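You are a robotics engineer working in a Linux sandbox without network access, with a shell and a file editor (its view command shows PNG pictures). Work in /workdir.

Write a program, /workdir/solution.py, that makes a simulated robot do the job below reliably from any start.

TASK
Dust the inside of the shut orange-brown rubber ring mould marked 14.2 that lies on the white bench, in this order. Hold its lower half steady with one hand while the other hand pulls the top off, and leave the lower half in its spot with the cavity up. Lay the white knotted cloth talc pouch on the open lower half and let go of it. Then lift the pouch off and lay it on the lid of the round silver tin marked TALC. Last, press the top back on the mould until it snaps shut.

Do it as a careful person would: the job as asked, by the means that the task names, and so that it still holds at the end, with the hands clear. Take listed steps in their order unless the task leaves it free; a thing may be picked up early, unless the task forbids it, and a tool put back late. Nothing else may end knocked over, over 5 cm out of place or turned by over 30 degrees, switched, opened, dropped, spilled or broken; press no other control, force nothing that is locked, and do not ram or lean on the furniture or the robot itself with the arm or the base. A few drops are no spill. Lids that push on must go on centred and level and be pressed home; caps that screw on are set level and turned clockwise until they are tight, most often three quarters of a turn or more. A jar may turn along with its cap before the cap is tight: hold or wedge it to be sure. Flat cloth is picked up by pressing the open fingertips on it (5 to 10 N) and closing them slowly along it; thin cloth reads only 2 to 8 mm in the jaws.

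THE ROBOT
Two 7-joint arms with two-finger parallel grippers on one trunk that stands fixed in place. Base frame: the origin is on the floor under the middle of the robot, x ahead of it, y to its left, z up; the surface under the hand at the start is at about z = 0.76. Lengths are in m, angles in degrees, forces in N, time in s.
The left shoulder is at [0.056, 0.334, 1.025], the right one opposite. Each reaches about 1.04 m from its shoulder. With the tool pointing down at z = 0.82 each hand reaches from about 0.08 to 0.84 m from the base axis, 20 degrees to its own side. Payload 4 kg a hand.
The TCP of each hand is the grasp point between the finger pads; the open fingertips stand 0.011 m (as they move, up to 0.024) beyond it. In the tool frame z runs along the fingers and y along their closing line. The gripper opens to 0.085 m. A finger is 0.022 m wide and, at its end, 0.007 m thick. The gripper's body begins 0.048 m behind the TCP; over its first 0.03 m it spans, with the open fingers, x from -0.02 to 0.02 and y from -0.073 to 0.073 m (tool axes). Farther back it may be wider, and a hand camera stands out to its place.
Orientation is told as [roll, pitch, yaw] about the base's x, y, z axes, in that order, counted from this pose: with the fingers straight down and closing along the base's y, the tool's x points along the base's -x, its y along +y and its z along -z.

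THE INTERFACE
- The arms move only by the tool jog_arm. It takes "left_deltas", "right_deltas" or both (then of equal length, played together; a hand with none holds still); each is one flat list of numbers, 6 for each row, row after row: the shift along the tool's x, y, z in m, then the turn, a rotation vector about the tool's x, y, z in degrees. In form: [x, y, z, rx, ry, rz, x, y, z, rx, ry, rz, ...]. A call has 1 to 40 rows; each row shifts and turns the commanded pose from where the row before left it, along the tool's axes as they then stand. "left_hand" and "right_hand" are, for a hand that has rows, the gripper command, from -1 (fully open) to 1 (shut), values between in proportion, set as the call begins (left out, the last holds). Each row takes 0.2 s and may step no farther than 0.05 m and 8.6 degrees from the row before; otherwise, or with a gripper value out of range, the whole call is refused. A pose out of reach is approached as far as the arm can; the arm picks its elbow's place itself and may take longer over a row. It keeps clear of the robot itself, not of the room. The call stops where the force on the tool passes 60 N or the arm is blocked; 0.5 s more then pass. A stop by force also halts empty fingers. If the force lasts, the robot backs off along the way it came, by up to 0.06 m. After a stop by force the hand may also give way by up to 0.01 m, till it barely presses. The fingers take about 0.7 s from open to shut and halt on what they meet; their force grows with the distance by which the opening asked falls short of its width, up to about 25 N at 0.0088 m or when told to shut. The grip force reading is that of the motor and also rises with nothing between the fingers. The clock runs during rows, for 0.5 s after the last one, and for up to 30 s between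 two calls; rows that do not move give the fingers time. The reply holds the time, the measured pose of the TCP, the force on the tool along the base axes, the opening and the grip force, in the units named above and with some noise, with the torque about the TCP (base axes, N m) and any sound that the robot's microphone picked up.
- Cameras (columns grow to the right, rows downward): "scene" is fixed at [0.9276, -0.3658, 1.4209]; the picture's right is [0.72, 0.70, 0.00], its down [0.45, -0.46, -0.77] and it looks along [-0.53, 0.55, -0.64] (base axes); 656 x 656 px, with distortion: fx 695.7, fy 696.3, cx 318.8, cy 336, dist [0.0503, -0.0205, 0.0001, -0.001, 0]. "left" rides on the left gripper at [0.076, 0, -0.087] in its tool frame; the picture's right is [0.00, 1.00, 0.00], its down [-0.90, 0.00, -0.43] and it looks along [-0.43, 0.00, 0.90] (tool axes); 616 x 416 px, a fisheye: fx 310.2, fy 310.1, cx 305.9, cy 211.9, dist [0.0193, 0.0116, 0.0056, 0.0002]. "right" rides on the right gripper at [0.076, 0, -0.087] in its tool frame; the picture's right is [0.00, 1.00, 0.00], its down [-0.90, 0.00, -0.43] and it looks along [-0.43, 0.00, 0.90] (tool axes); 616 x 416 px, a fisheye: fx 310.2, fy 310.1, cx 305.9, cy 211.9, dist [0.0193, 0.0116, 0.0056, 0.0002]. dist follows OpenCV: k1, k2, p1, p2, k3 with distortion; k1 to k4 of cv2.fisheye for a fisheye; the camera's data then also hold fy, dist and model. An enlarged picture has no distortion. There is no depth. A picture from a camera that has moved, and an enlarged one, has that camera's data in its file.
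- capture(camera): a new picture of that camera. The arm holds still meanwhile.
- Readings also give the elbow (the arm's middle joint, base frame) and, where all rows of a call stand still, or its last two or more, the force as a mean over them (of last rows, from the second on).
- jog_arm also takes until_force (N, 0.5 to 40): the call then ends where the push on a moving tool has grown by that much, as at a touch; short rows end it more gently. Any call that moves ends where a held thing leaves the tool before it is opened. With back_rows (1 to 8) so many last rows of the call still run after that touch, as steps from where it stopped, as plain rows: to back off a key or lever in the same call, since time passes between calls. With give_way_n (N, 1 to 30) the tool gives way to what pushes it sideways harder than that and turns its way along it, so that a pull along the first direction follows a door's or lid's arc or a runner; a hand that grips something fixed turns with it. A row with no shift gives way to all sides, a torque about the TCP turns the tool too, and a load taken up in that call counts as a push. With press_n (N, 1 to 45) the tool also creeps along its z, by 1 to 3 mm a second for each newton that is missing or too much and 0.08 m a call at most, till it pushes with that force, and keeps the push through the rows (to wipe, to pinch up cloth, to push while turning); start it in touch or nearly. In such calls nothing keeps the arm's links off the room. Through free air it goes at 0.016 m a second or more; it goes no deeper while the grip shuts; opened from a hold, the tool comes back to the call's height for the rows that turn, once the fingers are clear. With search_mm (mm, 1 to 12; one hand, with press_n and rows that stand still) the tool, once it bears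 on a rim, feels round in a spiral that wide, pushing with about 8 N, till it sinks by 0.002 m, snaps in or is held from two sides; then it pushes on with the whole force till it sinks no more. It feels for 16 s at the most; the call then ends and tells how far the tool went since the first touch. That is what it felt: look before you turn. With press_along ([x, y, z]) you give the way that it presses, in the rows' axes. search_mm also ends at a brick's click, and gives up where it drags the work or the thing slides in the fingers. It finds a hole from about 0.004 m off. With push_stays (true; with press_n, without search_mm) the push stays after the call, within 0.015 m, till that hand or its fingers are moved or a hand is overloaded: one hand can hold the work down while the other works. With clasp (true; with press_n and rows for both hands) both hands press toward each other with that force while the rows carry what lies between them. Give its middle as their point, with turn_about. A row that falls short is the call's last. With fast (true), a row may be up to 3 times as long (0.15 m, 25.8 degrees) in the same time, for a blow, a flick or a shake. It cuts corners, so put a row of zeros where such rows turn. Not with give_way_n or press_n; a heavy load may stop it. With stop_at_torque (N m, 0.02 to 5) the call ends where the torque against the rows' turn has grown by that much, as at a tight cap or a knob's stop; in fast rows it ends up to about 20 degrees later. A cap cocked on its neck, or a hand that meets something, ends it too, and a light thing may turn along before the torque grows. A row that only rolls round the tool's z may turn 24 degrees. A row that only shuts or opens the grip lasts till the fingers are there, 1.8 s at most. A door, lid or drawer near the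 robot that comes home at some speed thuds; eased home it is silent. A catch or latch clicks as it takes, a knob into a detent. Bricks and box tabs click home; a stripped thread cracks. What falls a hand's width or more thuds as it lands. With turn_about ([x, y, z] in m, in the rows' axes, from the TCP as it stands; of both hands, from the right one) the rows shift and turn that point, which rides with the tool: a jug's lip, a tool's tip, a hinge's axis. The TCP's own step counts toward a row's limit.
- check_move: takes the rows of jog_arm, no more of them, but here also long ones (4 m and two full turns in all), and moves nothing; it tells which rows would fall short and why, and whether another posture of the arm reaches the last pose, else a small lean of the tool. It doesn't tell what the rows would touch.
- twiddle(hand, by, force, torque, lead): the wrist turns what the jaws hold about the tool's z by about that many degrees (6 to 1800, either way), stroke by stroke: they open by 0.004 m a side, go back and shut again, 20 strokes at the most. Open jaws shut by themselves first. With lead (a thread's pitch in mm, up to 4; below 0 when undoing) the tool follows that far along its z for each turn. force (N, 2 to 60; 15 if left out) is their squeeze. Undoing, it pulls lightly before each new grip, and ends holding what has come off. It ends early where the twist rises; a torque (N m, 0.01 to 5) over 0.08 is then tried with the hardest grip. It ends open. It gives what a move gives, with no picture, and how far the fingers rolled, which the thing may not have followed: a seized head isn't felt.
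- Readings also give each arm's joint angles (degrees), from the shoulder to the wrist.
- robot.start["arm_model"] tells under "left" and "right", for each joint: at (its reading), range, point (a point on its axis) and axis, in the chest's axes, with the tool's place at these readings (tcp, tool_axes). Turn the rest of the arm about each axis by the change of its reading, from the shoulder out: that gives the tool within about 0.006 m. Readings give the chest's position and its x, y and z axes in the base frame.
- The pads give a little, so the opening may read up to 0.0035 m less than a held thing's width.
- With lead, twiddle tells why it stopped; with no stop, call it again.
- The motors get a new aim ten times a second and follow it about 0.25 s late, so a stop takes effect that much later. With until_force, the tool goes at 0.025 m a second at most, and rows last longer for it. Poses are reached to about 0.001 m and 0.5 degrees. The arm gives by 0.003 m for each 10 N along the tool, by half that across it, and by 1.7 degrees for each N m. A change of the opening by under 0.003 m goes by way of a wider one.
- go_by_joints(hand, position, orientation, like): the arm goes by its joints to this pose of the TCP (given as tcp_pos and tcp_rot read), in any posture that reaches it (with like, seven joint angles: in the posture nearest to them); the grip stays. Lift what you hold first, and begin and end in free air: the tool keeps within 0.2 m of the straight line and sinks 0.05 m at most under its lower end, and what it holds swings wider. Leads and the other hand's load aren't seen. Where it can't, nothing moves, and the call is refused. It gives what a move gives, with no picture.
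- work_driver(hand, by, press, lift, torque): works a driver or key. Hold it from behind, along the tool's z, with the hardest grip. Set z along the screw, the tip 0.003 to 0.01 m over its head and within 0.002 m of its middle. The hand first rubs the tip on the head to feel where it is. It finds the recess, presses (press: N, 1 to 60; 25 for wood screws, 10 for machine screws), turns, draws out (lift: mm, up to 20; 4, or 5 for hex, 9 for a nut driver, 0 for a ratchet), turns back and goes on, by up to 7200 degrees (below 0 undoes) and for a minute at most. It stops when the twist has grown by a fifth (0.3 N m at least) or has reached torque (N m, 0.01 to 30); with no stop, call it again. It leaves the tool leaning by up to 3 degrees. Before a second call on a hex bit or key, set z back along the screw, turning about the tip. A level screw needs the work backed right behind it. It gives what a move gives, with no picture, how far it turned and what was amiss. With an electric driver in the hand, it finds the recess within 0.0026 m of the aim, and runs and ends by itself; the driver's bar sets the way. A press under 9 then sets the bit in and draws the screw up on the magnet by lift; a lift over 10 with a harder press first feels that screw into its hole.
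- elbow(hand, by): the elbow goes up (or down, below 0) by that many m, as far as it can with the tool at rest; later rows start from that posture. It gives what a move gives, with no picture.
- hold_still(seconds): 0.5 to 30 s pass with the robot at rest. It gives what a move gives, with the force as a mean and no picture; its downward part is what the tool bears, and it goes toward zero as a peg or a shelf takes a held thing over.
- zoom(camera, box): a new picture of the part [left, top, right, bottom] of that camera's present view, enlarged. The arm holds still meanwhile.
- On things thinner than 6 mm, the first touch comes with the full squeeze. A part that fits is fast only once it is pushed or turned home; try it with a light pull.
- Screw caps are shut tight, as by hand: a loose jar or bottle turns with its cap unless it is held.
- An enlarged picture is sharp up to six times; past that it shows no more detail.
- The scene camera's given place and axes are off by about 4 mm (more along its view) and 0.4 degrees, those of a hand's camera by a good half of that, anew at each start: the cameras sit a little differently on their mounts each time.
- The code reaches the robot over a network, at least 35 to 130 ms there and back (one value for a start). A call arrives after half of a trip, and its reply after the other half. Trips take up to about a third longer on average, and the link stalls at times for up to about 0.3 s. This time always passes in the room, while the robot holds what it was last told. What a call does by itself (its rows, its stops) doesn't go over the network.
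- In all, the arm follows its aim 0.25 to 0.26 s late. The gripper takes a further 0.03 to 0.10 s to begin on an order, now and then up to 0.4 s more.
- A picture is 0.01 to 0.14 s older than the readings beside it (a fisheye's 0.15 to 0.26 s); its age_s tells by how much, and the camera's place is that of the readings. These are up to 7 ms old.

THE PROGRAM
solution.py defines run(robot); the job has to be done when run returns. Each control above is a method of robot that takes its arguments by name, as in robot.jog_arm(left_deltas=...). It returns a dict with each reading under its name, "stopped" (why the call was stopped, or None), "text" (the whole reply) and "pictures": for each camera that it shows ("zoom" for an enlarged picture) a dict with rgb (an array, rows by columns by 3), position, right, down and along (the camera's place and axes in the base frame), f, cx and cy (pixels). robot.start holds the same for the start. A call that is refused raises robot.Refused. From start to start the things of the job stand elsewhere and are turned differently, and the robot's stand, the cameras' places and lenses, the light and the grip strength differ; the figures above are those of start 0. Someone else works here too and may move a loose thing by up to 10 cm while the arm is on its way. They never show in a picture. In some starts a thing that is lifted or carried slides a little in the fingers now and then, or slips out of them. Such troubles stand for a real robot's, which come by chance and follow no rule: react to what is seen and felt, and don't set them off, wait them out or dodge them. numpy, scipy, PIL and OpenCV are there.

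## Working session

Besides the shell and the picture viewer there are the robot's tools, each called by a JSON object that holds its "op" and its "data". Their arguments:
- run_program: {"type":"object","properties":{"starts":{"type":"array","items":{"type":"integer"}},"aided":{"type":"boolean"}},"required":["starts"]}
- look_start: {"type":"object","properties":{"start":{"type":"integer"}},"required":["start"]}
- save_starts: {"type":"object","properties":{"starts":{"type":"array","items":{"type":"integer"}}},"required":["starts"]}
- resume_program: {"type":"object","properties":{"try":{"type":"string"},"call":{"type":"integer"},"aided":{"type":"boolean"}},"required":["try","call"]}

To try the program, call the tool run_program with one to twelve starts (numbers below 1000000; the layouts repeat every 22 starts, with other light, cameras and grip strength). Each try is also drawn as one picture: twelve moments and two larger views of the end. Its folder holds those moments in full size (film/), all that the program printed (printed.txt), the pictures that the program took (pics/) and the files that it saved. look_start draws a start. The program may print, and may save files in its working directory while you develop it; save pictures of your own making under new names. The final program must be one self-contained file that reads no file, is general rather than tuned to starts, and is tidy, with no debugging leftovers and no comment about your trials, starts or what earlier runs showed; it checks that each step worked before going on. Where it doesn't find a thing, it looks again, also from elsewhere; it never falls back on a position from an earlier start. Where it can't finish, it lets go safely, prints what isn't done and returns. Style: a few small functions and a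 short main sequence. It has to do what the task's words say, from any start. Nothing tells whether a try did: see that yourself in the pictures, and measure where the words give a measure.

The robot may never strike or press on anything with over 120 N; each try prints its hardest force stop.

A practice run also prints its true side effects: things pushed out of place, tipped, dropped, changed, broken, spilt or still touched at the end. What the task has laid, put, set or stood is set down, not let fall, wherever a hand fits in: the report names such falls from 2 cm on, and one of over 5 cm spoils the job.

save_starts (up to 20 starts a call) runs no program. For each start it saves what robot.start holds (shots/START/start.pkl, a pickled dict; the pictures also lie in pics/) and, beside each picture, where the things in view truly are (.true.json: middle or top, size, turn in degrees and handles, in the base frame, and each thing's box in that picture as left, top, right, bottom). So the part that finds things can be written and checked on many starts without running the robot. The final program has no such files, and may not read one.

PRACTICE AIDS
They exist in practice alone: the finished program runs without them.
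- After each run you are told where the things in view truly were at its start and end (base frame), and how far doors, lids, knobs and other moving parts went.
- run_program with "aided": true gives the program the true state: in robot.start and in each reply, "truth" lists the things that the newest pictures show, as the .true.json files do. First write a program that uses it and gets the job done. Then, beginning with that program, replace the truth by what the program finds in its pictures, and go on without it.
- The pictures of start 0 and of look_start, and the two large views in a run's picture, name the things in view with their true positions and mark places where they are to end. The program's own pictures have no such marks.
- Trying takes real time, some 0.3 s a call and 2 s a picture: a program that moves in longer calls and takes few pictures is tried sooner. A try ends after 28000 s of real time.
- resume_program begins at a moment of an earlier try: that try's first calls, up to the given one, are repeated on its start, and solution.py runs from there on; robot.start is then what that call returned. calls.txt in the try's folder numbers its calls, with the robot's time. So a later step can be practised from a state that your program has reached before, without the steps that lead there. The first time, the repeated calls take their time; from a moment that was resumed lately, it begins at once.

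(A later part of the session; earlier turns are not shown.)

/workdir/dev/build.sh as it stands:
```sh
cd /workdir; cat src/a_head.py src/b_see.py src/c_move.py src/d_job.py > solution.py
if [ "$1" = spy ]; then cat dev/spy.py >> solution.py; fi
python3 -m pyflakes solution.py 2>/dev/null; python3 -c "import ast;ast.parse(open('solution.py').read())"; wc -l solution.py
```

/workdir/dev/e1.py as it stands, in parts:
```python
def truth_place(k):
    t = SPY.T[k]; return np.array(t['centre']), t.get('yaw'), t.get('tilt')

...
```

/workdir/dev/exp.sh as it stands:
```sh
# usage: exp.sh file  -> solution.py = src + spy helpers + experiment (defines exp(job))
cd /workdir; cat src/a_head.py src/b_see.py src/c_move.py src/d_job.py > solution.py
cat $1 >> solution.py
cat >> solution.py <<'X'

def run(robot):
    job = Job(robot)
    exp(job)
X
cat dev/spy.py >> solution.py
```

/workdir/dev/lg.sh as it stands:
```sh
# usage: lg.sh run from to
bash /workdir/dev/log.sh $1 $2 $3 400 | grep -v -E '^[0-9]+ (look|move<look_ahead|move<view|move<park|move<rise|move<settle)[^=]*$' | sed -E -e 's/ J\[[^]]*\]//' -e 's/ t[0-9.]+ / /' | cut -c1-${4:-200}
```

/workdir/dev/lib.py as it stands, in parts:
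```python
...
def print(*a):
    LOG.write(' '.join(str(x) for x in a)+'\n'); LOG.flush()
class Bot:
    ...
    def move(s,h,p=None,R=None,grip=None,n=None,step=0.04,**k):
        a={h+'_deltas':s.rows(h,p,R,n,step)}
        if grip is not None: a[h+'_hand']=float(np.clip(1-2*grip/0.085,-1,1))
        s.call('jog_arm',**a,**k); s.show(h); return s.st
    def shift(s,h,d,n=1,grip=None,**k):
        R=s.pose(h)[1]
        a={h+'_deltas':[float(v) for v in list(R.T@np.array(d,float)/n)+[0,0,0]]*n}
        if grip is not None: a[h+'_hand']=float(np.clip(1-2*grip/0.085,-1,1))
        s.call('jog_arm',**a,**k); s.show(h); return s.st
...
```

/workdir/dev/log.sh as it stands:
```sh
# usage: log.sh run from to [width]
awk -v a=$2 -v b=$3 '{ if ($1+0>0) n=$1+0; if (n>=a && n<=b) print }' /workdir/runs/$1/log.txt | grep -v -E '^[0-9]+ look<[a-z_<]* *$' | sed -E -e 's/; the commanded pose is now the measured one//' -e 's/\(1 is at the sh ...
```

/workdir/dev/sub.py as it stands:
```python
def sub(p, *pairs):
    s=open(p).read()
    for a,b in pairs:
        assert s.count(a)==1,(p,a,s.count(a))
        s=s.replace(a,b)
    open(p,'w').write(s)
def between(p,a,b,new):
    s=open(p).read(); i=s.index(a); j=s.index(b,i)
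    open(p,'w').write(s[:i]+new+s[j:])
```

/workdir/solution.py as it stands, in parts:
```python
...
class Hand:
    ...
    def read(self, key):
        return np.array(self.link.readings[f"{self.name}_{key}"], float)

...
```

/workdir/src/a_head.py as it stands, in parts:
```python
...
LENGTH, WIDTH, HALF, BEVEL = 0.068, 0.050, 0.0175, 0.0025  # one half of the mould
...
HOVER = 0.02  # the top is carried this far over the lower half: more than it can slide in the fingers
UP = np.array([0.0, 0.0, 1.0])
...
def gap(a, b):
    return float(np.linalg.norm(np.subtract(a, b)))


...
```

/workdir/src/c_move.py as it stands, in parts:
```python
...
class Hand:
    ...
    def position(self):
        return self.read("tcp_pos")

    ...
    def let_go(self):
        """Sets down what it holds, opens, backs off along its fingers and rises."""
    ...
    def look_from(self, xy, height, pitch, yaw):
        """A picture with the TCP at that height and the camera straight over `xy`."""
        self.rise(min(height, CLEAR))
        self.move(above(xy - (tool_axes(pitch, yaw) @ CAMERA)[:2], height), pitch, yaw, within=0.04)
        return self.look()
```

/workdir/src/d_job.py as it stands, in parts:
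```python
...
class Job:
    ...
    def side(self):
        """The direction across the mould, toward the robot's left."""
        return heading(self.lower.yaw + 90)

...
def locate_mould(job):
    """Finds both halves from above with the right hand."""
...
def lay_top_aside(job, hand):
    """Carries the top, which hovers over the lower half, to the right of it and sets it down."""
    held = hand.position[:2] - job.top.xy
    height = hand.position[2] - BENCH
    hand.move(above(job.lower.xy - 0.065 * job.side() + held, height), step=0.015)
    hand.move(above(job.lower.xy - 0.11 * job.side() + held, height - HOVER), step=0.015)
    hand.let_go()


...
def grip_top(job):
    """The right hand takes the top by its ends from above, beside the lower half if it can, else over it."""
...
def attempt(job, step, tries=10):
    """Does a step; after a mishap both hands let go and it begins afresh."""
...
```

```bash
cd /workdir && cp dev/final_v1.py solution.py; bash dev/lg.sh 036_start2000 1 45 210; echo; bash dev/lg.sh 036_start2002 20 48 210; bash dev/lg.sh 036_start2002 100 124 210
```

```text
1 move<survey_mould R [0.5357, -0.1006, 0.8989] [0.0, 0.0, 0.0] F[0.5, -0.1, 0.4] w0.085 g0.1  
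   > find_shut_mould (0.5203 -0.1001 yaw -0.1 h 0.0332 t 0.0)
3 move<survey_mould R [0.5562, -0.0992, 0.8646] [0.0, 0.0, 0.0] F[0.9, -0.1, 0.7] w0.085 g0.0  
   > find_shut_mould (0.5198 -0.1003 yaw 0.1 h 0.0340 t 0.0)
5 move<survey_mould R [0.4837, -0.0999, 0.8661] [-0.1, -0.1, 180.0] F[-0.4, 0.5, 0.5] w0.085 g0.1  
   > find_shut_mould (0.5220 -0.1006 yaw 0.3 h 0.0345 t 0.0)
7 move<pull_top_off R [0.5227, -0.188, 0.829] [0.0, 59.8, -89.7] F[0.5, -0.6, -0.5] w0.085 g0.1  
8 move<pull_top_off L [0.52, -0.0332, 0.9211] [-0.2, -18.2, -89.4] F[-0.1, 0.1, 0.4] w0.0852 g0.0  
10 move<pull_top_off R [0.5213, -0.1664, 0.7852] [-0.1, 59.8, -89.8] F[-0.2, -0.5, -0.5] w0.085 g0.1  
11 move<pull_top_off L [0.5204, -0.0804, 0.8388] [0.3, -17.9, -89.8] F[1.2, 0.5, 0.3] w0.0852 g0.1  
12 shift<creep R [0.5207, -0.1359, 0.7806] [-0.1, 59.8, -89.8] F[0.3, 0.0, 0.6] w0.085 g0.0  
13 shift<creep L [0.5209, -0.0945, 0.7995] [0.3, -18.0, -89.8] F[0.4, 0.1, 0.7] w0.0852 g0.0  
18 grip<grip_half L [0.5212, -0.0936, 0.8005] [0.3, -18.0, -89.8] F[-0.3, 0.3, 0.0] w0.0714 g0.1  
19 grip<grip_half L [0.5203, -0.094, 0.8001] [0.2, -18.0, -89.8] F[-1.4, -0.1, 2.2] w0.0681 g1.5  
20 grip<grip_half L [0.5204, -0.0939, 0.8003] [0.2, -18.0, -89.8] F[0.3, 0.1, 1.6] w0.0681 g33.2  
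21 grip<pull_top_off R [0.521, -0.1367, 0.7793] [0.6, 60.3, -89.1] F[-0.2, -0.4, -0.5] w0.071 g0.0  
22 move<pull_top_off L [0.5205, -0.0938, 0.8002] [0.2, -18.1, -89.8] F[-0.8, 0.2, 5.9] w0.0681 g33.5  
23 grip<pull_top_off R [0.5208, -0.1368, 0.7794] [0.5, 60.3, -89.1] F[0.1, -0.4, -0.2] w0.0678 g6.7  
24 shift<pull_top_off L [0.5206, -0.0926, 0.8035] [0.2, -17.7, -89.8] F[-0.2, -1.2, -6.4] w0.0681 g33.6 ['heard: pop']  top=[0.521, -0.099, 0.789, -90.0, 0]
25 move<pull_top_off L [0.5216, -0.0928, 0.8223] [-0.1, -18.3, -89.6] F[-0.5, 0.1, -0.6] w0.0681 g32.8   top=[0.521, -0.099, 0.808, -90.0, 0]
26 shift<touch_down R [0.5216, -0.1369, 0.7805] [0.6, 60.2, -89.1] F[0.8, -1.1, -1.5] w0.0678 g6.7 ['TOUCH'] 
27 grip<let_go R [0.5216, -0.1369, 0.7807] [0.6, 60.2, -89.1] F[0.4, -0.5, -0.3] w0.0847 g0.0  
28 shift<let_go R [0.5213, -0.1714, 0.8056] [0.6, 60.2, -89.1] F[0.2, 0.0, 1.1] w0.0847 g0.0  
31 move<lay_top_aside L [0.5223, -0.1578, 0.8223] [-0.2, -18.3, -89.6] F[-0.5, 0.1, -0.6] w0.0681 g33.0   top=[0.522, -0.164, 0.809, -90.0, 0]
32 move<lay_top_aside L [0.5214, -0.2024, 0.802] [0.3, -17.6, -89.7] F[0.0, 0.9, -0.1] w0.0681 g33.3   top=[0.521, -0.209, 0.788, -90.0, 0]
33 shift<touch_down L [0.5218, -0.2023, 0.7829] [0.3, -17.7, -89.7] F[-0.3, -0.1, 1.2] w0.0681 g33.0 ['TOUCH']  top=[0.522, -0.209, 0.769, -90.0, 0]
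34 grip<let_go L [0.5218, -0.2023, 0.7828] [0.2, -17.7, -89.7] F[0.5, -0.9, -0.5] w0.0851 g0.1  
35 shift<let_go L [0.5214, -0.1893, 0.8256] [0.3, -17.7, -89.7] F[-0.1, -0.1, 0.1] w0.0851 g0.1  
   > find_halves (0.5219 -0.1005 yaw 0.9 h 0.0175 t 0.0) (0.5232 -0.2099 yaw 0.6 h 0.0175 t 0.0)
   > find_halves (0.5218 -0.1002 yaw 0.9 h 0.0175 t 0.0) (0.5230 -0.2097 yaw 0.6 h 0.0175 t 0.0)

24 grip<grip_half L [0.5196, -0.043, 0.8002] [0.3, -18.3, -90.0] F[-0.6, -0.1, -0.3] w0.0713 g0.1  
25 grip<grip_half L [0.5198, -0.043, 0.8003] [0.3, -18.3, -90.0] F[0.3, 0.0, -0.5] w0.0679 g0.9  
26 grip<grip_half L [0.5199, -0.0429, 0.8004] [0.3, -18.4, -90.0] F[-0.3, 0.3, 1.2] w0.0679 g20.7  
27 grip<pull_top_off R [0.5198, -0.0857, 0.7793] [0.5, 59.7, -89.6] F[0.3, 0.0, -0.1] w0.0713 g0.0  
28 move<pull_top_off L [0.5199, -0.043, 0.8004] [0.3, -18.3, -90.0] F[-1.1, 0.3, 6.9] w0.0679 g21.1  
29 grip<pull_top_off R [0.5199, -0.0858, 0.7793] [0.6, 59.7, -89.6] F[0.4, 0.2, 0.3] w0.0681 g4.0  
30 shift<pull_top_off L [0.5184, -0.0424, 0.8051] [0.2, -17.6, -89.7] F[1.3, -0.3, -3.4] w0.0679 g21.2 ['heard: pop']  low=[0.518, -0.05, 0.77, -90.0, 0] top=[0.518, -0.049, 0.791, -90.0, 1]
31 move<pull_top_off L [0.5192, -0.0423, 0.8213] [-0.4, -18.1, -89.7] F[0.9, 0.1, 0.1] w0.0679 g21.4   top=[0.519, -0.049, 0.807, -90.0, 1]
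32 grip<let_go R [0.5194, -0.0857, 0.7794] [0.3, 59.9, -89.6] F[-0.3, -0.6, -0.2] w0.0848 g0.1  
33 shift<let_go R [0.5186, -0.121, 0.8049] [0.3, 59.9, -89.7] F[0.6, 0.0, 0.2] w0.0848 g0.1  
36 move<lay_top_aside L [0.5188, -0.1058, 0.8218] [0.3, -18.2, -89.9] F[-0.2, 0.3, -0.8] w0.0679 g21.0   top=[0.519, -0.113, 0.808, -90.0, 0]
37 move<lay_top_aside L [0.52, -0.1533, 0.8003] [0.1, -18.1, -89.8] F[0.1, -0.8, -0.9] w0.0679 g20.9   top=[0.52, -0.16, 0.787, -90.0, 0]
38 shift<touch_down L [0.5199, -0.1535, 0.7826] [0.2, -18.2, -89.9] F[-0.3, 0.9, 0.4] w0.0679 g21.1 ['TOUCH']  top=[0.52, -0.16, 0.769, -90.0, 0]
39 grip<let_go L [0.52, -0.1535, 0.7826] [-0.1, -17.8, -89.7] F[1.1, 0.0, 0.4] w0.0852 g0.0  
40 shift<let_go L [0.5201, -0.1415, 0.8263] [-0.1, -17.8, -89.7] F[0.0, 0.0, 0.7] w0.0852 g0.1  
   > find_halves (0.5184 -0.0493 yaw 0.6 h 0.0175 t 0.0) (0.5197 -0.1614 yaw 0.2 h 0.0175 t 0.0)
   > find_halves (0.5182 -0.0491 yaw 0.5 h 0.0175 t 0.0) (0.5195 -0.1607 yaw 0.0 h 0.0175 t 0.0)
   > find_halves (0.5182 -0.0490 yaw 0.3 h 0.0175 t 0.0) (0.5195 -0.1608 yaw -0.2 h 0.0175 t 0.0)
103 move<grip_top R [0.5184, -0.1624, 0.8178] [-0.2, 0.3, -90.2] F[-0.4, 0.6, 0.1] w0.0848 g0.0  
104 shift<creep R [0.5207, -0.1599, 0.7842] [-0.2, 0.2, -90.2] F[0.1, 0.0, 0.4] w0.0848 g0.0  
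110 grip<grip_half R [0.5203, -0.1615, 0.7807] [0.0, 0.0, -90.2] F[-0.3, -0.2, -0.1] w0.0709 g0.0  
111 grip<grip_half R [0.5203, -0.1615, 0.7808] [0.0, 0.0, -90.2] F[-0.9, -0.4, 0.1] w0.0679 g2.2  
112 grip<grip_half R [0.5203, -0.1615, 0.781] [0.0, 0.0, -90.2] F[-0.4, -0.7, 0.4] w0.0679 g20.1  
113 shift<shut_mould R [0.5203, -0.1624, 0.8181] [0.0, 0.0, -90.2] F[0.7, -0.1, -0.2] w0.0679 g20.2   top=[0.52, -0.161, 0.806, -90.0, 0]
114 move<shut_mould R [0.5187, -0.1142, 0.8188] [-0.1, 0.1, -89.8] F[-0.6, 0.1, -0.3] w0.0679 g20.6   top=[0.519, -0.113, 0.807, -90.0, 0]
   > aim_top [ 0.51836278 -0.05014769  0.79822055] -90.20770371951596
116 move<shut_mould R [0.5168, -0.0503, 0.8175] [0.0, 0.1, -89.8] F[0.6, 0.6, -0.7] w0.0679 g20.6   top=[0.517, -0.049, 0.805, -90.0, 0]
117 move<settle R [0.5184, -0.0495, 0.809] [-0.1, 0.1, -90.3] F[-0.4, -0.2, -0.1] w0.0679 g20.0   top=[0.518, -0.048, 0.797, -90.0, 0]
119 shift<touch_down R [0.5191, -0.049, 0.7996] [0.2, -0.3, -90.3] F[-0.3, -0.3, 0.5] w0.0679 g20.4 ['TOUCH']  low=[0.519, -0.048, 0.77, -89.0, 0] top=[0.519, -0.048, 0.788, -90.0, 0]
120 shut_mould<run R [0.5194, -0.049, 0.7983] [0.1, -0.1, -90.2] F[-1.7, -0.7, 12.4] w0.0679 g20.7 ['heard: snap']  top=[0.519, -0.048, 0.786, -90.0, 0]
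121 grip<shut_mould R [0.5193, -0.0491, 0.7982] [0.0, -0.1, -90.2] F[-0.3, -0.3, -0.5] w0.0851 g0.1  
   > find_halves (0.5186 -0.0473 yaw 0.3 h 0.0175 t 0.0) (0.5186 -0.0473 yaw 0.3 h 0.0350 t 0.0)
PRINT Done.
```

```bash
cd /workdir && python3 - <<'X'
from PIL import Image
ims=[Image.open(f'runs/035_start{s}/film.png').crop((0,0,1280,600)) for s in (2004,2001)]
o=Image.new('RGB',(1280,1200)); [o.paste(im,(0,600*i)) for i,im in enumerate(ims)]; o.save('/tmp/a.png')
ims=[Image.open(f'runs/035_start{s}/film.png').crop((0,0,1280,600)) for s in (2003,2005)]
o=Image.new('RGB',(1280,1200)); [o.paste(im,(0,600*i)) for i,im in enumerate(ims)]; o.save('/tmp/b.png')
X
sed -n 26,48p runs/035_start2004/calls.txt | tr '\n' ';'; echo;  sed -n 26,48p runs/035_start2002/calls.txt | tr '\n' ';'
```

```text
26 40.5 s jog_arm;27 42.3 s jog_arm;28 43.2 s jog_arm;29 44.4 s jog_arm;30 45.9 s jog_arm;31 48.9 s jog_arm;32 50.7 s jog_arm;33 52.6 s jog_arm;34 53.6 s jog_arm;35 54.8 s jog_arm;36 55.9 s jog_arm;37 59.1 s jog_arm;38 62.1 s jog_arm;39 62.1 s capture;40 63.5 s jog_arm;41 63.6 s capture;42 67.0 s jog_arm;43 68.6 s jog_arm;44 68.7 s capture;45 69.8 s jog_arm;46 69.9 s capture;47 71.2 s jog_arm;48 71.3 s capture;
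26 40.5 s jog_arm;27 42.5 s jog_arm;28 44.3 s jog_arm;29 45.2 s jog_arm;30 46.4 s jog_arm;31 47.8 s jog_arm;32 50.8 s jog_arm;33 52.6 s jog_arm;34 54.4 s jog_arm;35 55.4 s jog_arm;36 56.6 s jog_arm;37 57.8 s jog_arm;38 60.9 s jog_arm;39 63.9 s jog_arm;40 64.0 s capture;41 65.4 s jog_arm;42 65.5 s capture;43 69.0 s jog_arm;44 70.6 s jog_arm;45 70.7 s capture;46 71.8 s jog_arm;47 71.9 s capture;48 73.1 s jog_arm;
```

View /tmp/a.png

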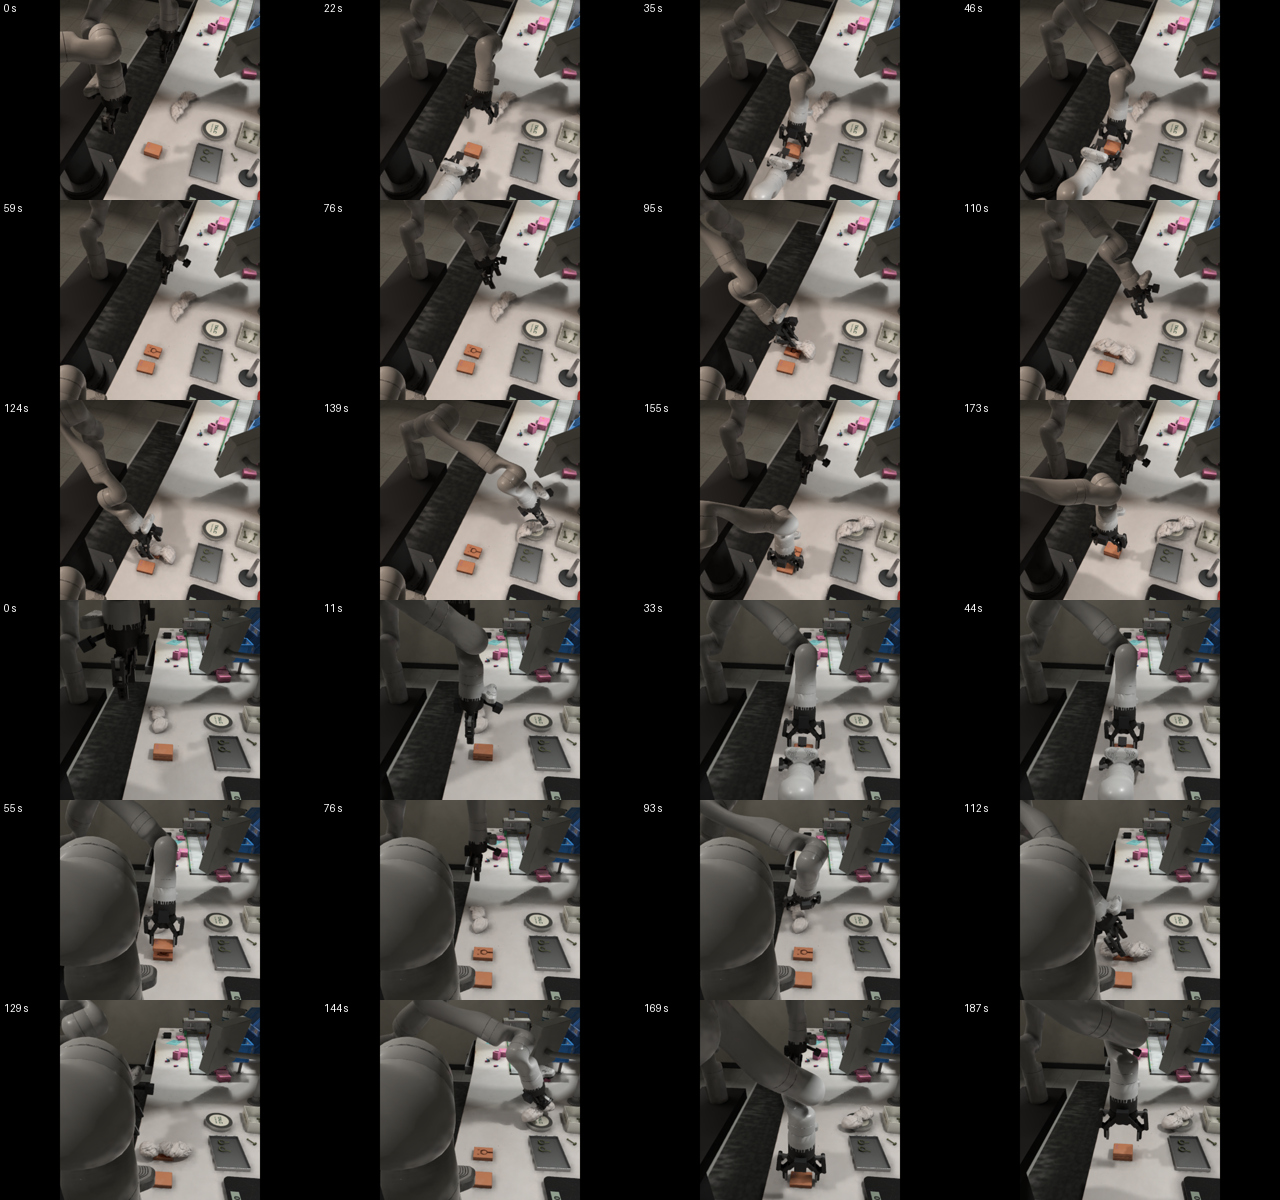

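View /tmp/b.png

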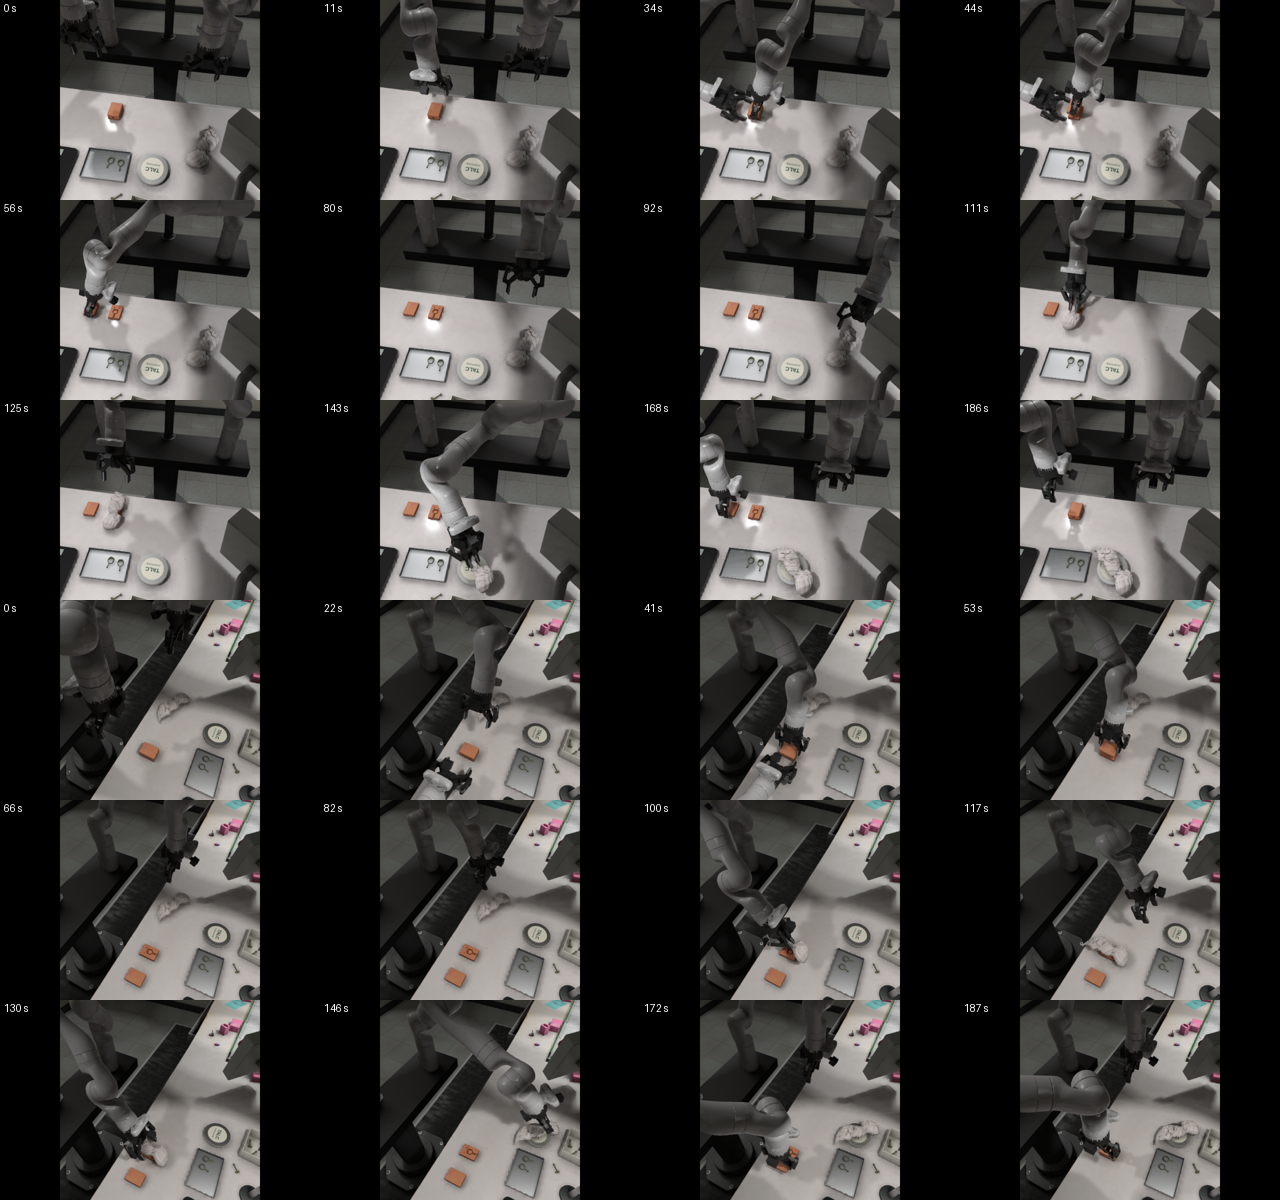

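```bash
cd /workdir && head -30 dev/e1.py; cat > dev/e7.py <<'X'

def exp(job):
    def st(): return [(k, truth_place(k)[0].tolist(), truth_place(k)[1], truth_place(k)[2]) for k in ('low', 'top')]
    attempt(job, open_mould)
    right = job.right
    far = SPY.T['low']['centre'][0] > 0.55
    for off in ((0.018, 0.027, 0.036, 0.045, -0.03) if far else (0.022, 0.031, 0.04, 0.049, 0.012)):
        try:
            grip_top(job)
            right.shift((HALF + HOVER) * UP)
            right.move(np.append(job.lower.xy - (off + 0.02) * job.side(), right.position[2]), 0, job.lower.yaw - 90)
            right.shift(0.02 * np.append(job.side(), 0), 0.011, right_hand=0.75 * -1)
            right.let_go()
            right.look_from(job.lower.xy, 0.14, 0, -90)
            print('off', off, st())
        except Mishap as e:
            print('exp', e); right.let_go()
        ok = attempt(job, open_mould, 4)
        print('   ->', ok, st())
        if not ok: break
        if gap(job.top.xy, job.lower.xy) < 0.06 or (job.top.xy - job.lower.xy) @ job.side() > 0:
            grip_top(job); right.shift((HALF + HOVER) * UP); lay_top_aside(job, right); locate_mould(job)
X
bash dev/exp.sh dev/e7.py
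```

```text
def truth_place(k):
    t = SPY.T[k]; return np.array(t['centre']), t.get('yaw'), t.get('tilt')

def exp(job):
    L, R = job.left, job.right
    L.yaw = nearest_turn(L.yaw, 180, 360); R.yaw = -90
    R.move(above(R.position[:2], 0.14))
    R.look()
    job.lower = Place(np.array(SPY.T['low']['centre'][:2]), 0, HALF); job.top = Place(np.array(SPY.T['top']['centre'][:2]), 0, HALF)
    job.link.shut = False
    locate_mould(job)
    for off in DROPS:
        try:
            grip_top(job)
            seated = R.position[2] - BENCH + HALF
            R.shift((HALF + 0.013) * UP)
            R.move(above(job.lower.xy + off[:2], seated + 0.013), 0, job.lower.yaw - 90 + off[2], step=0.015)
            R.grip(OPEN); R.let_go()
            locate_mould(job)
            print('DROP', off, 'true', truth_place('low'), truth_place('top'), 'seen', job.lower.xy.round(4), round(job.lower.yaw), job.top.xy.round(4), round(job.top.yaw), round(job.top.height - HALF / 2 + BENCH, 4), round(job.top.tilt))
        except Mishap as m:
            print('MISHAP', off, m, truth_place('low'), truth_place('top')); R.let_go()
        if not attempt(job, open_mould, 3): return
DROPS = [(0, -0.005, 0), (0.002, -0.014, 4), (0, -0.023, 0), (0, -0.03, -3), (0.004, -0.037, 0), (0, -0.044, 5), (0, -0.052, 0), (0.015, -0.012, -10), (0.003, 0.008, 0)]
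```

{"op": "run_program", "data": {"starts": [1002,1006], "aided": true}}

```text
start 1002: the program ran to its end; ended at 284 s after 224 calls; force stops 0; side effects: none; picture: runs/037_start1002/film.png
truly, at the start (base frame, m): ring mould middle [0.52, -0.15, 0.77], turned -90.0 degrees; talc pouch middle [0.47, 0.16, 0.778]; talc tin lid middle [0.745, 0.05, 0.778], turned -90.0 degrees; mould top middle [0.52, -0.15, 0.786], turned -90.0 degrees; emergency stop middle [0.705, 0.313, 1.057], slid to 0.0 (shut 0.0, open 0.007); bench scale tare button middle [0.734, -0.375, 0.779], slid to -0.0 (shut 0.0, open 0.002); wax ring middle [0.741, -0.11, 0.767], turned -104.0 degrees; steel ring tray middle [0.75, -0.12, 0.768], turned -88.0 degrees; wax ring middle [0.746, -0.069, 0.767], turned -82.0 degrees; heat key middle [0.747, 0.359, 0.989], slid to -0.0 (shut 0.0, open 0.002); zero key middle [0.743, 0.363, 0.963], slid to -0.0 (shut 0.0, open 0.002); bench scale middle [0.82, -0.32, 0.769], turned -90.0 degrees; rubber stamp middle [0.74, -0.49, 0.796], turned -84.0 degrees; fan key middle [0.767, 0.381, 0.989], slid to -0.0 (shut 0.0, open 0.002); time minus key middle [0.762, 0.385, 0.963], slid to -0.0 (shut 0.0, open 0.002); talc tin middle [0.745, 0.05, 0.771], turned -90.0 degrees
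truly, at the end (base frame, m): ring mould middle [0.52, -0.148, 0.77], turned -89.0 degrees; talc pouch middle [0.47, 0.16, 0.778]; talc tin lid middle [0.745, 0.05, 0.778], turned -90.0 degrees; mould top middle [0.523, -0.243, 0.769], turned -88.0 degrees; wax ring middle [0.741, -0.11, 0.767], turned -104.0 degrees; steel ring tray middle [0.75, -0.12, 0.768], turned -88.0 degrees; wax ring middle [0.746, -0.069, 0.767], turned -82.0 degrees; bench scale tare button middle [0.734, -0.375, 0.779], slid to -0.0 (shut 0.0, open 0.002); emergency stop middle [0.705, 0.313, 1.057], slid to 0.0 (shut 0.0, open 0.007); talc tin middle [0.745, 0.05, 0.771], turned -90.0 degrees; zero key middle [0.743, 0.363, 0.963], slid to -0.0 (shut 0.0, open 0.002); bench scale middle [0.82, -0.32, 0.769], turned -90.0 degrees; heat key middle [0.747, 0.359, 0.989], slid to -0.0 (shut 0.0, open 0.002); time minus key middle [0.762, 0.385, 0.963], slid to -0.0 (shut 0.0, open 0.002); fan key middle [0.767, 0.381, 0.989], slid to -0.0 (shut 0.0, open 0.002); rubber stamp middle [0.74, -0.49, 0.796], turned -84.0 degrees
truly, parts that move: emergency stop slides from 0 (shut) to 7 (open) mm: 0 at the start, 0 to 0 on the way, 0 at the end; bench scale tare button slides from 0 (shut) to 2 (open) mm: -0 at the start, -0 to -0 on the way, -0 at the end; heat key slides from 0 (shut) to 2 (open) mm: -0 at the start, -0 to -0 on the way, -0 at the end; zero key slides from 0 (shut) to 2 (open) mm: -0 at the start, -0 to -0 on the way, -0 at the end; fan key slides from 0 (shut) to 2 (open) mm: -0 at the start, -0 to -0 on the way, -0 at the end; time minus key slides from 0 (shut) to 2 (open) mm: -0 at the start, -0 to -0 on the way, -0 at the end; top unit drawer slides from 0 (shut) to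 370 (open) mm: -0 at the start, -0 to -0 on the way, -0 at the end; second unit drawer slides from 0 (shut) to 370 (open) mm: 0 at the start, 0 to 0 on the way, 0 at the end
off 0.022 [('low', [0.52, -0.15, 0.77], -89.0, 0), ('top', [0.516, -0.19, 0.78], -97.0, 25)]
   -> True [('low', [0.52, -0.15, 0.77], -89.0, 0), ('top', [0.523, -0.257, 0.769], -95.0, 0)]
off 0.031 [('low', [0.52, -0.149, 0.77], -89.0, 0), ('top', [0.518, -0.199, 0.769], -89.0, 0)]
   -> True [('low', [0.52, -0.149, 0.77], -89.0, 0), ('top', [0.52, -0.26, 0.769], -90.0, 0)]
off 0.04 [('low', [0.52, -0.149, 0.77], -89.0, 0), ('top', [0.519, -0.208, 0.769], -87.0, 0)]
   -> True [('low', [0.52, -0.149, 0.77], -89.0, 0), ('top', [0.519, -0.208, 0.769], -87.0, 0)]
off 0.049 [('low', [0.52, -0.149, 0.77], -89.0, 0), ('top', [0.522, -0.218, 0.769], -86.0, 0)]
   -> True [('low', [0.52, -0.149, 0.77], -89.0, 0), ('top', [0.522, -0.218, 0.769], -86.0, 0)]
off 0.012 [('low', [0.52, -0.149, 0.77], -89.0, 0), ('top', [0.518, -0.182, 0.782], -89.0, 37)]
open_mould: the right hand fell short of its aim
   -> True [('low', [0.52, -0.148, 0.77], -89.0, 0), ('top', [0.523, -0.243, 0.769], -88.0, 0)]

start 1006: the program ran to its end; ended at 275 s after 225 calls; force stops 0; side effects: none; picture: runs/037_start1006/film.png
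truly, at the start (base frame, m): ring mould middle [0.57, -0.1, 0.77], turned -90.0 degrees; talc pouch middle [0.622, 0.218, 0.778]; talc tin lid middle [0.795, 0.1, 0.778], turned -90.0 degrees; emergency stop middle [0.755, 0.363, 1.057], slid to 0.0 (shut 0.0, open 0.007); mould top middle [0.57, -0.1, 0.786], turned -90.0 degrees; power switch middle [0.745, 0.372, 0.964], turned to 90.0 degrees (shut 0.0, open 90.0); heat key middle [0.797, 0.409, 0.989], slid to -0.0 (shut 0.0, open 0.002); fan key middle [0.817, 0.431, 0.989], slid to -0.0 (shut 0.0, open 0.002); back key middle [0.836, 0.453, 0.989], slid to -0.0 (shut 0.0, open 0.002); time plus key middle [0.832, 0.457, 0.963], slid to -0.0 (shut 0.0, open 0.002); talc tin middle [0.795, 0.1, 0.771], turned -90.0 degrees; stop key middle [0.856, 0.475, 0.989], slid to -0.0 (shut 0.0, open 0.002); temp minus key middle [0.852, 0.479, 0.963], slid to -0.0 (shut 0.0, open 0.002)
truly, at the end (base frame, m): ring mould middle [0.571, -0.098, 0.77], turned -90.0 degrees; talc pouch middle [0.622, 0.218, 0.778]; talc tin lid middle [0.795, 0.1, 0.778], turned -90.0 degrees; mould top middle [0.572, -0.207, 0.769], turned -90.0 degrees; wax ring middle [0.791, -0.06, 0.767], turned -104.0 degrees; power switch middle [0.745, 0.372, 0.964], turned to 90.0 degrees (shut 0.0, open 90.0); steel ring tray middle [0.8, -0.07, 0.768], turned -88.0 degrees; wax ring middle [0.796, -0.019, 0.767], turned -82.0 degrees; bench scale tare button middle [0.784, -0.325, 0.779], slid to -0.0 (shut 0.0, open 0.002); talc tin middle [0.795, 0.1, 0.771], turned -90.0 degrees; bench scale middle [0.87, -0.27, 0.769], turned -90.0 degrees; fan key middle [0.817, 0.431, 0.989], slid to -0.0 (shut 0.0, open 0.002); rubber stamp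 middle [0.79, -0.44, 0.796], turned -84.0 degrees; wax offcut middle [0.902, -0.003, 0.764], turned -50.0 degrees; time plus key middle [0.832, 0.457, 0.963], slid to -0.0 (shut 0.0, open 0.002); back key middle [0.836, 0.453, 0.989], slid to -0.0 (shut 0.0, open 0.002)
truly, parts that move: emergency stop slides from 0 (shut) to 7 (open) mm: 0 at the start, 0 to 0 on the way, 0 at the end; power switch turns from 0 (shut) to 90 (open) degrees: 90 at the start, 90 to 90 on the way, 90 at the end; heat key slides from 0 (shut) to 2 (open) mm: -0 at the start, -0 to -0 on the way, -0 at the end; fan key slides from 0 (shut) to 2 (open) mm: -0 at the start, -0 to -0 on the way, -0 at the end; back key slides from 0 (shut) to 2 (open) mm: -0 at the start, -0 to -0 on the way, -0 at the end; time plus key slides from 0 (shut) to 2 (open) mm: -0 at the start, -0 to -0 on the way, -0 at the end; stop key slides from 0 (shut) to 2 (open) mm: -0 at the start, -0 to -0 on the way, -0 at the end; temp minus key slides from 0 (shut) to 2 (open) mm: -0 at the start, -0 to -0 on the way, -0 at the end
off 0.018 [('low', [0.571, -0.1, 0.77], -90.0, 0), ('top', [0.573, -0.135, 0.782], -90.0, 35)]
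   -> True [('low', [0.571, -0.1, 0.77], -90.0, 0), ('top', [0.571, -0.201, 0.769], -90.0, 0)]
off 0.027 [('low', [0.571, -0.098, 0.77], -90.0, 0), ('top', [0.57, -0.143, 0.778], -90.0, 25)]
   -> True [('low', [0.571, -0.098, 0.77], -90.0, 0), ('top', [0.571, -0.205, 0.769], -90.0, 0)]
off 0.036 [('low', [0.571, -0.098, 0.77], -90.0, 0), ('top', [0.571, -0.154, 0.769], -90.0, 0)]
   -> True [('low', [0.571, -0.098, 0.77], -90.0, 0), ('top', [0.573, -0.21, 0.769], -90.0, 0)]
off 0.045 [('low', [0.571, -0.098, 0.77], -90.0, 0), ('top', [0.569, -0.163, 0.769], -89.0, 0)]
   -> True [('low', [0.571, -0.098, 0.77], -90.0, 0), ('top', [0.569, -0.163, 0.769], -89.0, 0)]
off -0.03 [('low', [0.571, -0.098, 0.77], -90.0, 0), ('top', [0.57, -0.088, 0.788], -90.0, 4)]
   -> True [('low', [0.571, -0.098, 0.77], -90.0, 0), ('top', [0.572, -0.207, 0.769], -90.0, 0)]
```

```bash
cd /workdir && cp dev/final_v1.py solution.py; grep -n "fell short" -B12 -A3 runs/037_start1002/log.txt | cut -c1-330
```

```text
232-208 move<view<locate_mould t262.8 R [0.6109, -0.222, 0.9015] [0.1, 0.0, -89.7] F[-0.6, -0.6, -0.2] w0.0852 g0.0 J[-13, 50, -50, 73, 38, 74, 53]  
233-209 look<view<locate_mould  
234-   > find_heap (0.5194 -0.1482 yaw 1.0 h 0.0175 t 0.0) (0.5184 -0.1817 yaw 1.6 h 0.0306 t 37.3)
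235-210 move<grip_top<open_mould t265.5 R [0.5169, -0.1932, 0.8223] [0.1, 0.1, -88.4] F[0.5, -0.5, 0.6] w0.0852 g0.1 J[-12, 48, -47, 97, 42, 54, 40]  
236-211 shift<creep<grip_top t268.1 R [0.5181, -0.1921, 0.7833] [0.0, 0.2, -88.3] F[0.1, 0.6, 0.4] w0.0852 g0.1 J[-10, 52, -45, 98, 46, 50, 37]  
237-212 move<settle<grip_top t269.1 R [0.5188, -0.1914, 0.7806] [0.0, 0.2, -88.4] F[0.5, 0.0, 0.1] w0.0852 g0.0 J[-10, 52, -45, 98, 46, 50, 37]  
238-213 grip<grip_half<grip_top t270.2 R [0.5188, -0.1914, 0.7807] [0.0, 0.2, -88.4] F[0.2, -0.2, -0.2] w0.0713 g0.2 J[-10, 52, -45, 98, 46, 50, 37]  
239-214 grip<grip_half<grip_top t271.5 R [0.5188, -0.1914, 0.7806] [0.1, 0.2, -88.4] F[0.4, -0.2, -1.1] w0.068 g2.2 J[-10, 52, -45, 98, 46, 50, 37]  
240-215 grip<grip_half<grip_top t272.5 R [0.5194, -0.1911, 0.7811] [-0.1, -0.1, -88.4] F[-0.4, -1.3, 0.0] w0.068 g26.8 J[-10, 52, -45, 98, 46, 50, 37]   low=[0.52, -0.148, 0.77, -89.0, 0]
241-216 shift<open_mould<exp t274.5 R [0.52, -0.1926, 0.8059] [-0.1, -0.1, -88.4] F[-0.5, -0.3, -0.4] w0.068 g7.3 J[-11, 50, -46, 97, 44, 53, 39]   top=[0.52, -0.18, 0.785, -90.0, 13]
242-217 move<lay_top_aside<open_mould t275.9 R [0.5216, -0.2232, 0.8062] [-0.1, -0.1, -88.4] F[-0.7, 0.3, -0.7] w0.068 g25.7 J[-15, 49, -46, 98, 44, 53, 42]   top=[0.521, -0.211, 0.785, -90.0, 13]
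243-218 move<lay_top_aside<open_mould t277.5 R [0.5237, -0.2582, 0.7949] [0.4, 1.1, -88.1] F[-3.0, 12.2, 17.9] w0.068 g26.3 J[-20, 50, -47, 100, 45, 50, 45]   top=[0.524, -0.245, 0.774, -89.0, 14]
244:PRINT open_mould: the right hand fell short of its aim
245-219 shift<touch_down<let_go t278.9 R [0.5238, -0.2583, 0.7933] [0.5, 1.1, -88.0] F[0.0, 0.6, -1.6] w0.068 g25.6 J[-20, 50, -47, 100, 46, 50, 45] ['TOUCH'] 
246-220 grip<let_go<exp t279.9 R [0.5238, -0.2583, 0.7935] [0.6, 1.1, -88.0] F[-0.4, -0.3, -1.2] w0.085 g0.2 J[-20, 50, -47, 100, 46, 50, 45]   top=[0.523, -0.243, 0.769, -88.0, 0]
247-221 shift<let_go<exp t281.1 R [0.524, -0.2571, 0.839] [0.6, 1.1, -88.0] F[0.0, 0.6, -0.4] w0.085 g0.1 J[-22, 46, -50, 98, 41, 55, 48]  
```

```bash
cd /workdir && python3 - <<'X'
exec(open('dev/sub.py').read())
sub('src/d_job.py',("held, height - HOVER), step=0.015)","held, height - HOVER / 2), step=0.015)"))
X
bash dev/build.sh; cp solution.py dev/final_v2.py; grep -n -E "dbg|SPY|truth|open\(" solution.py
```

```text
787 solution.py
```

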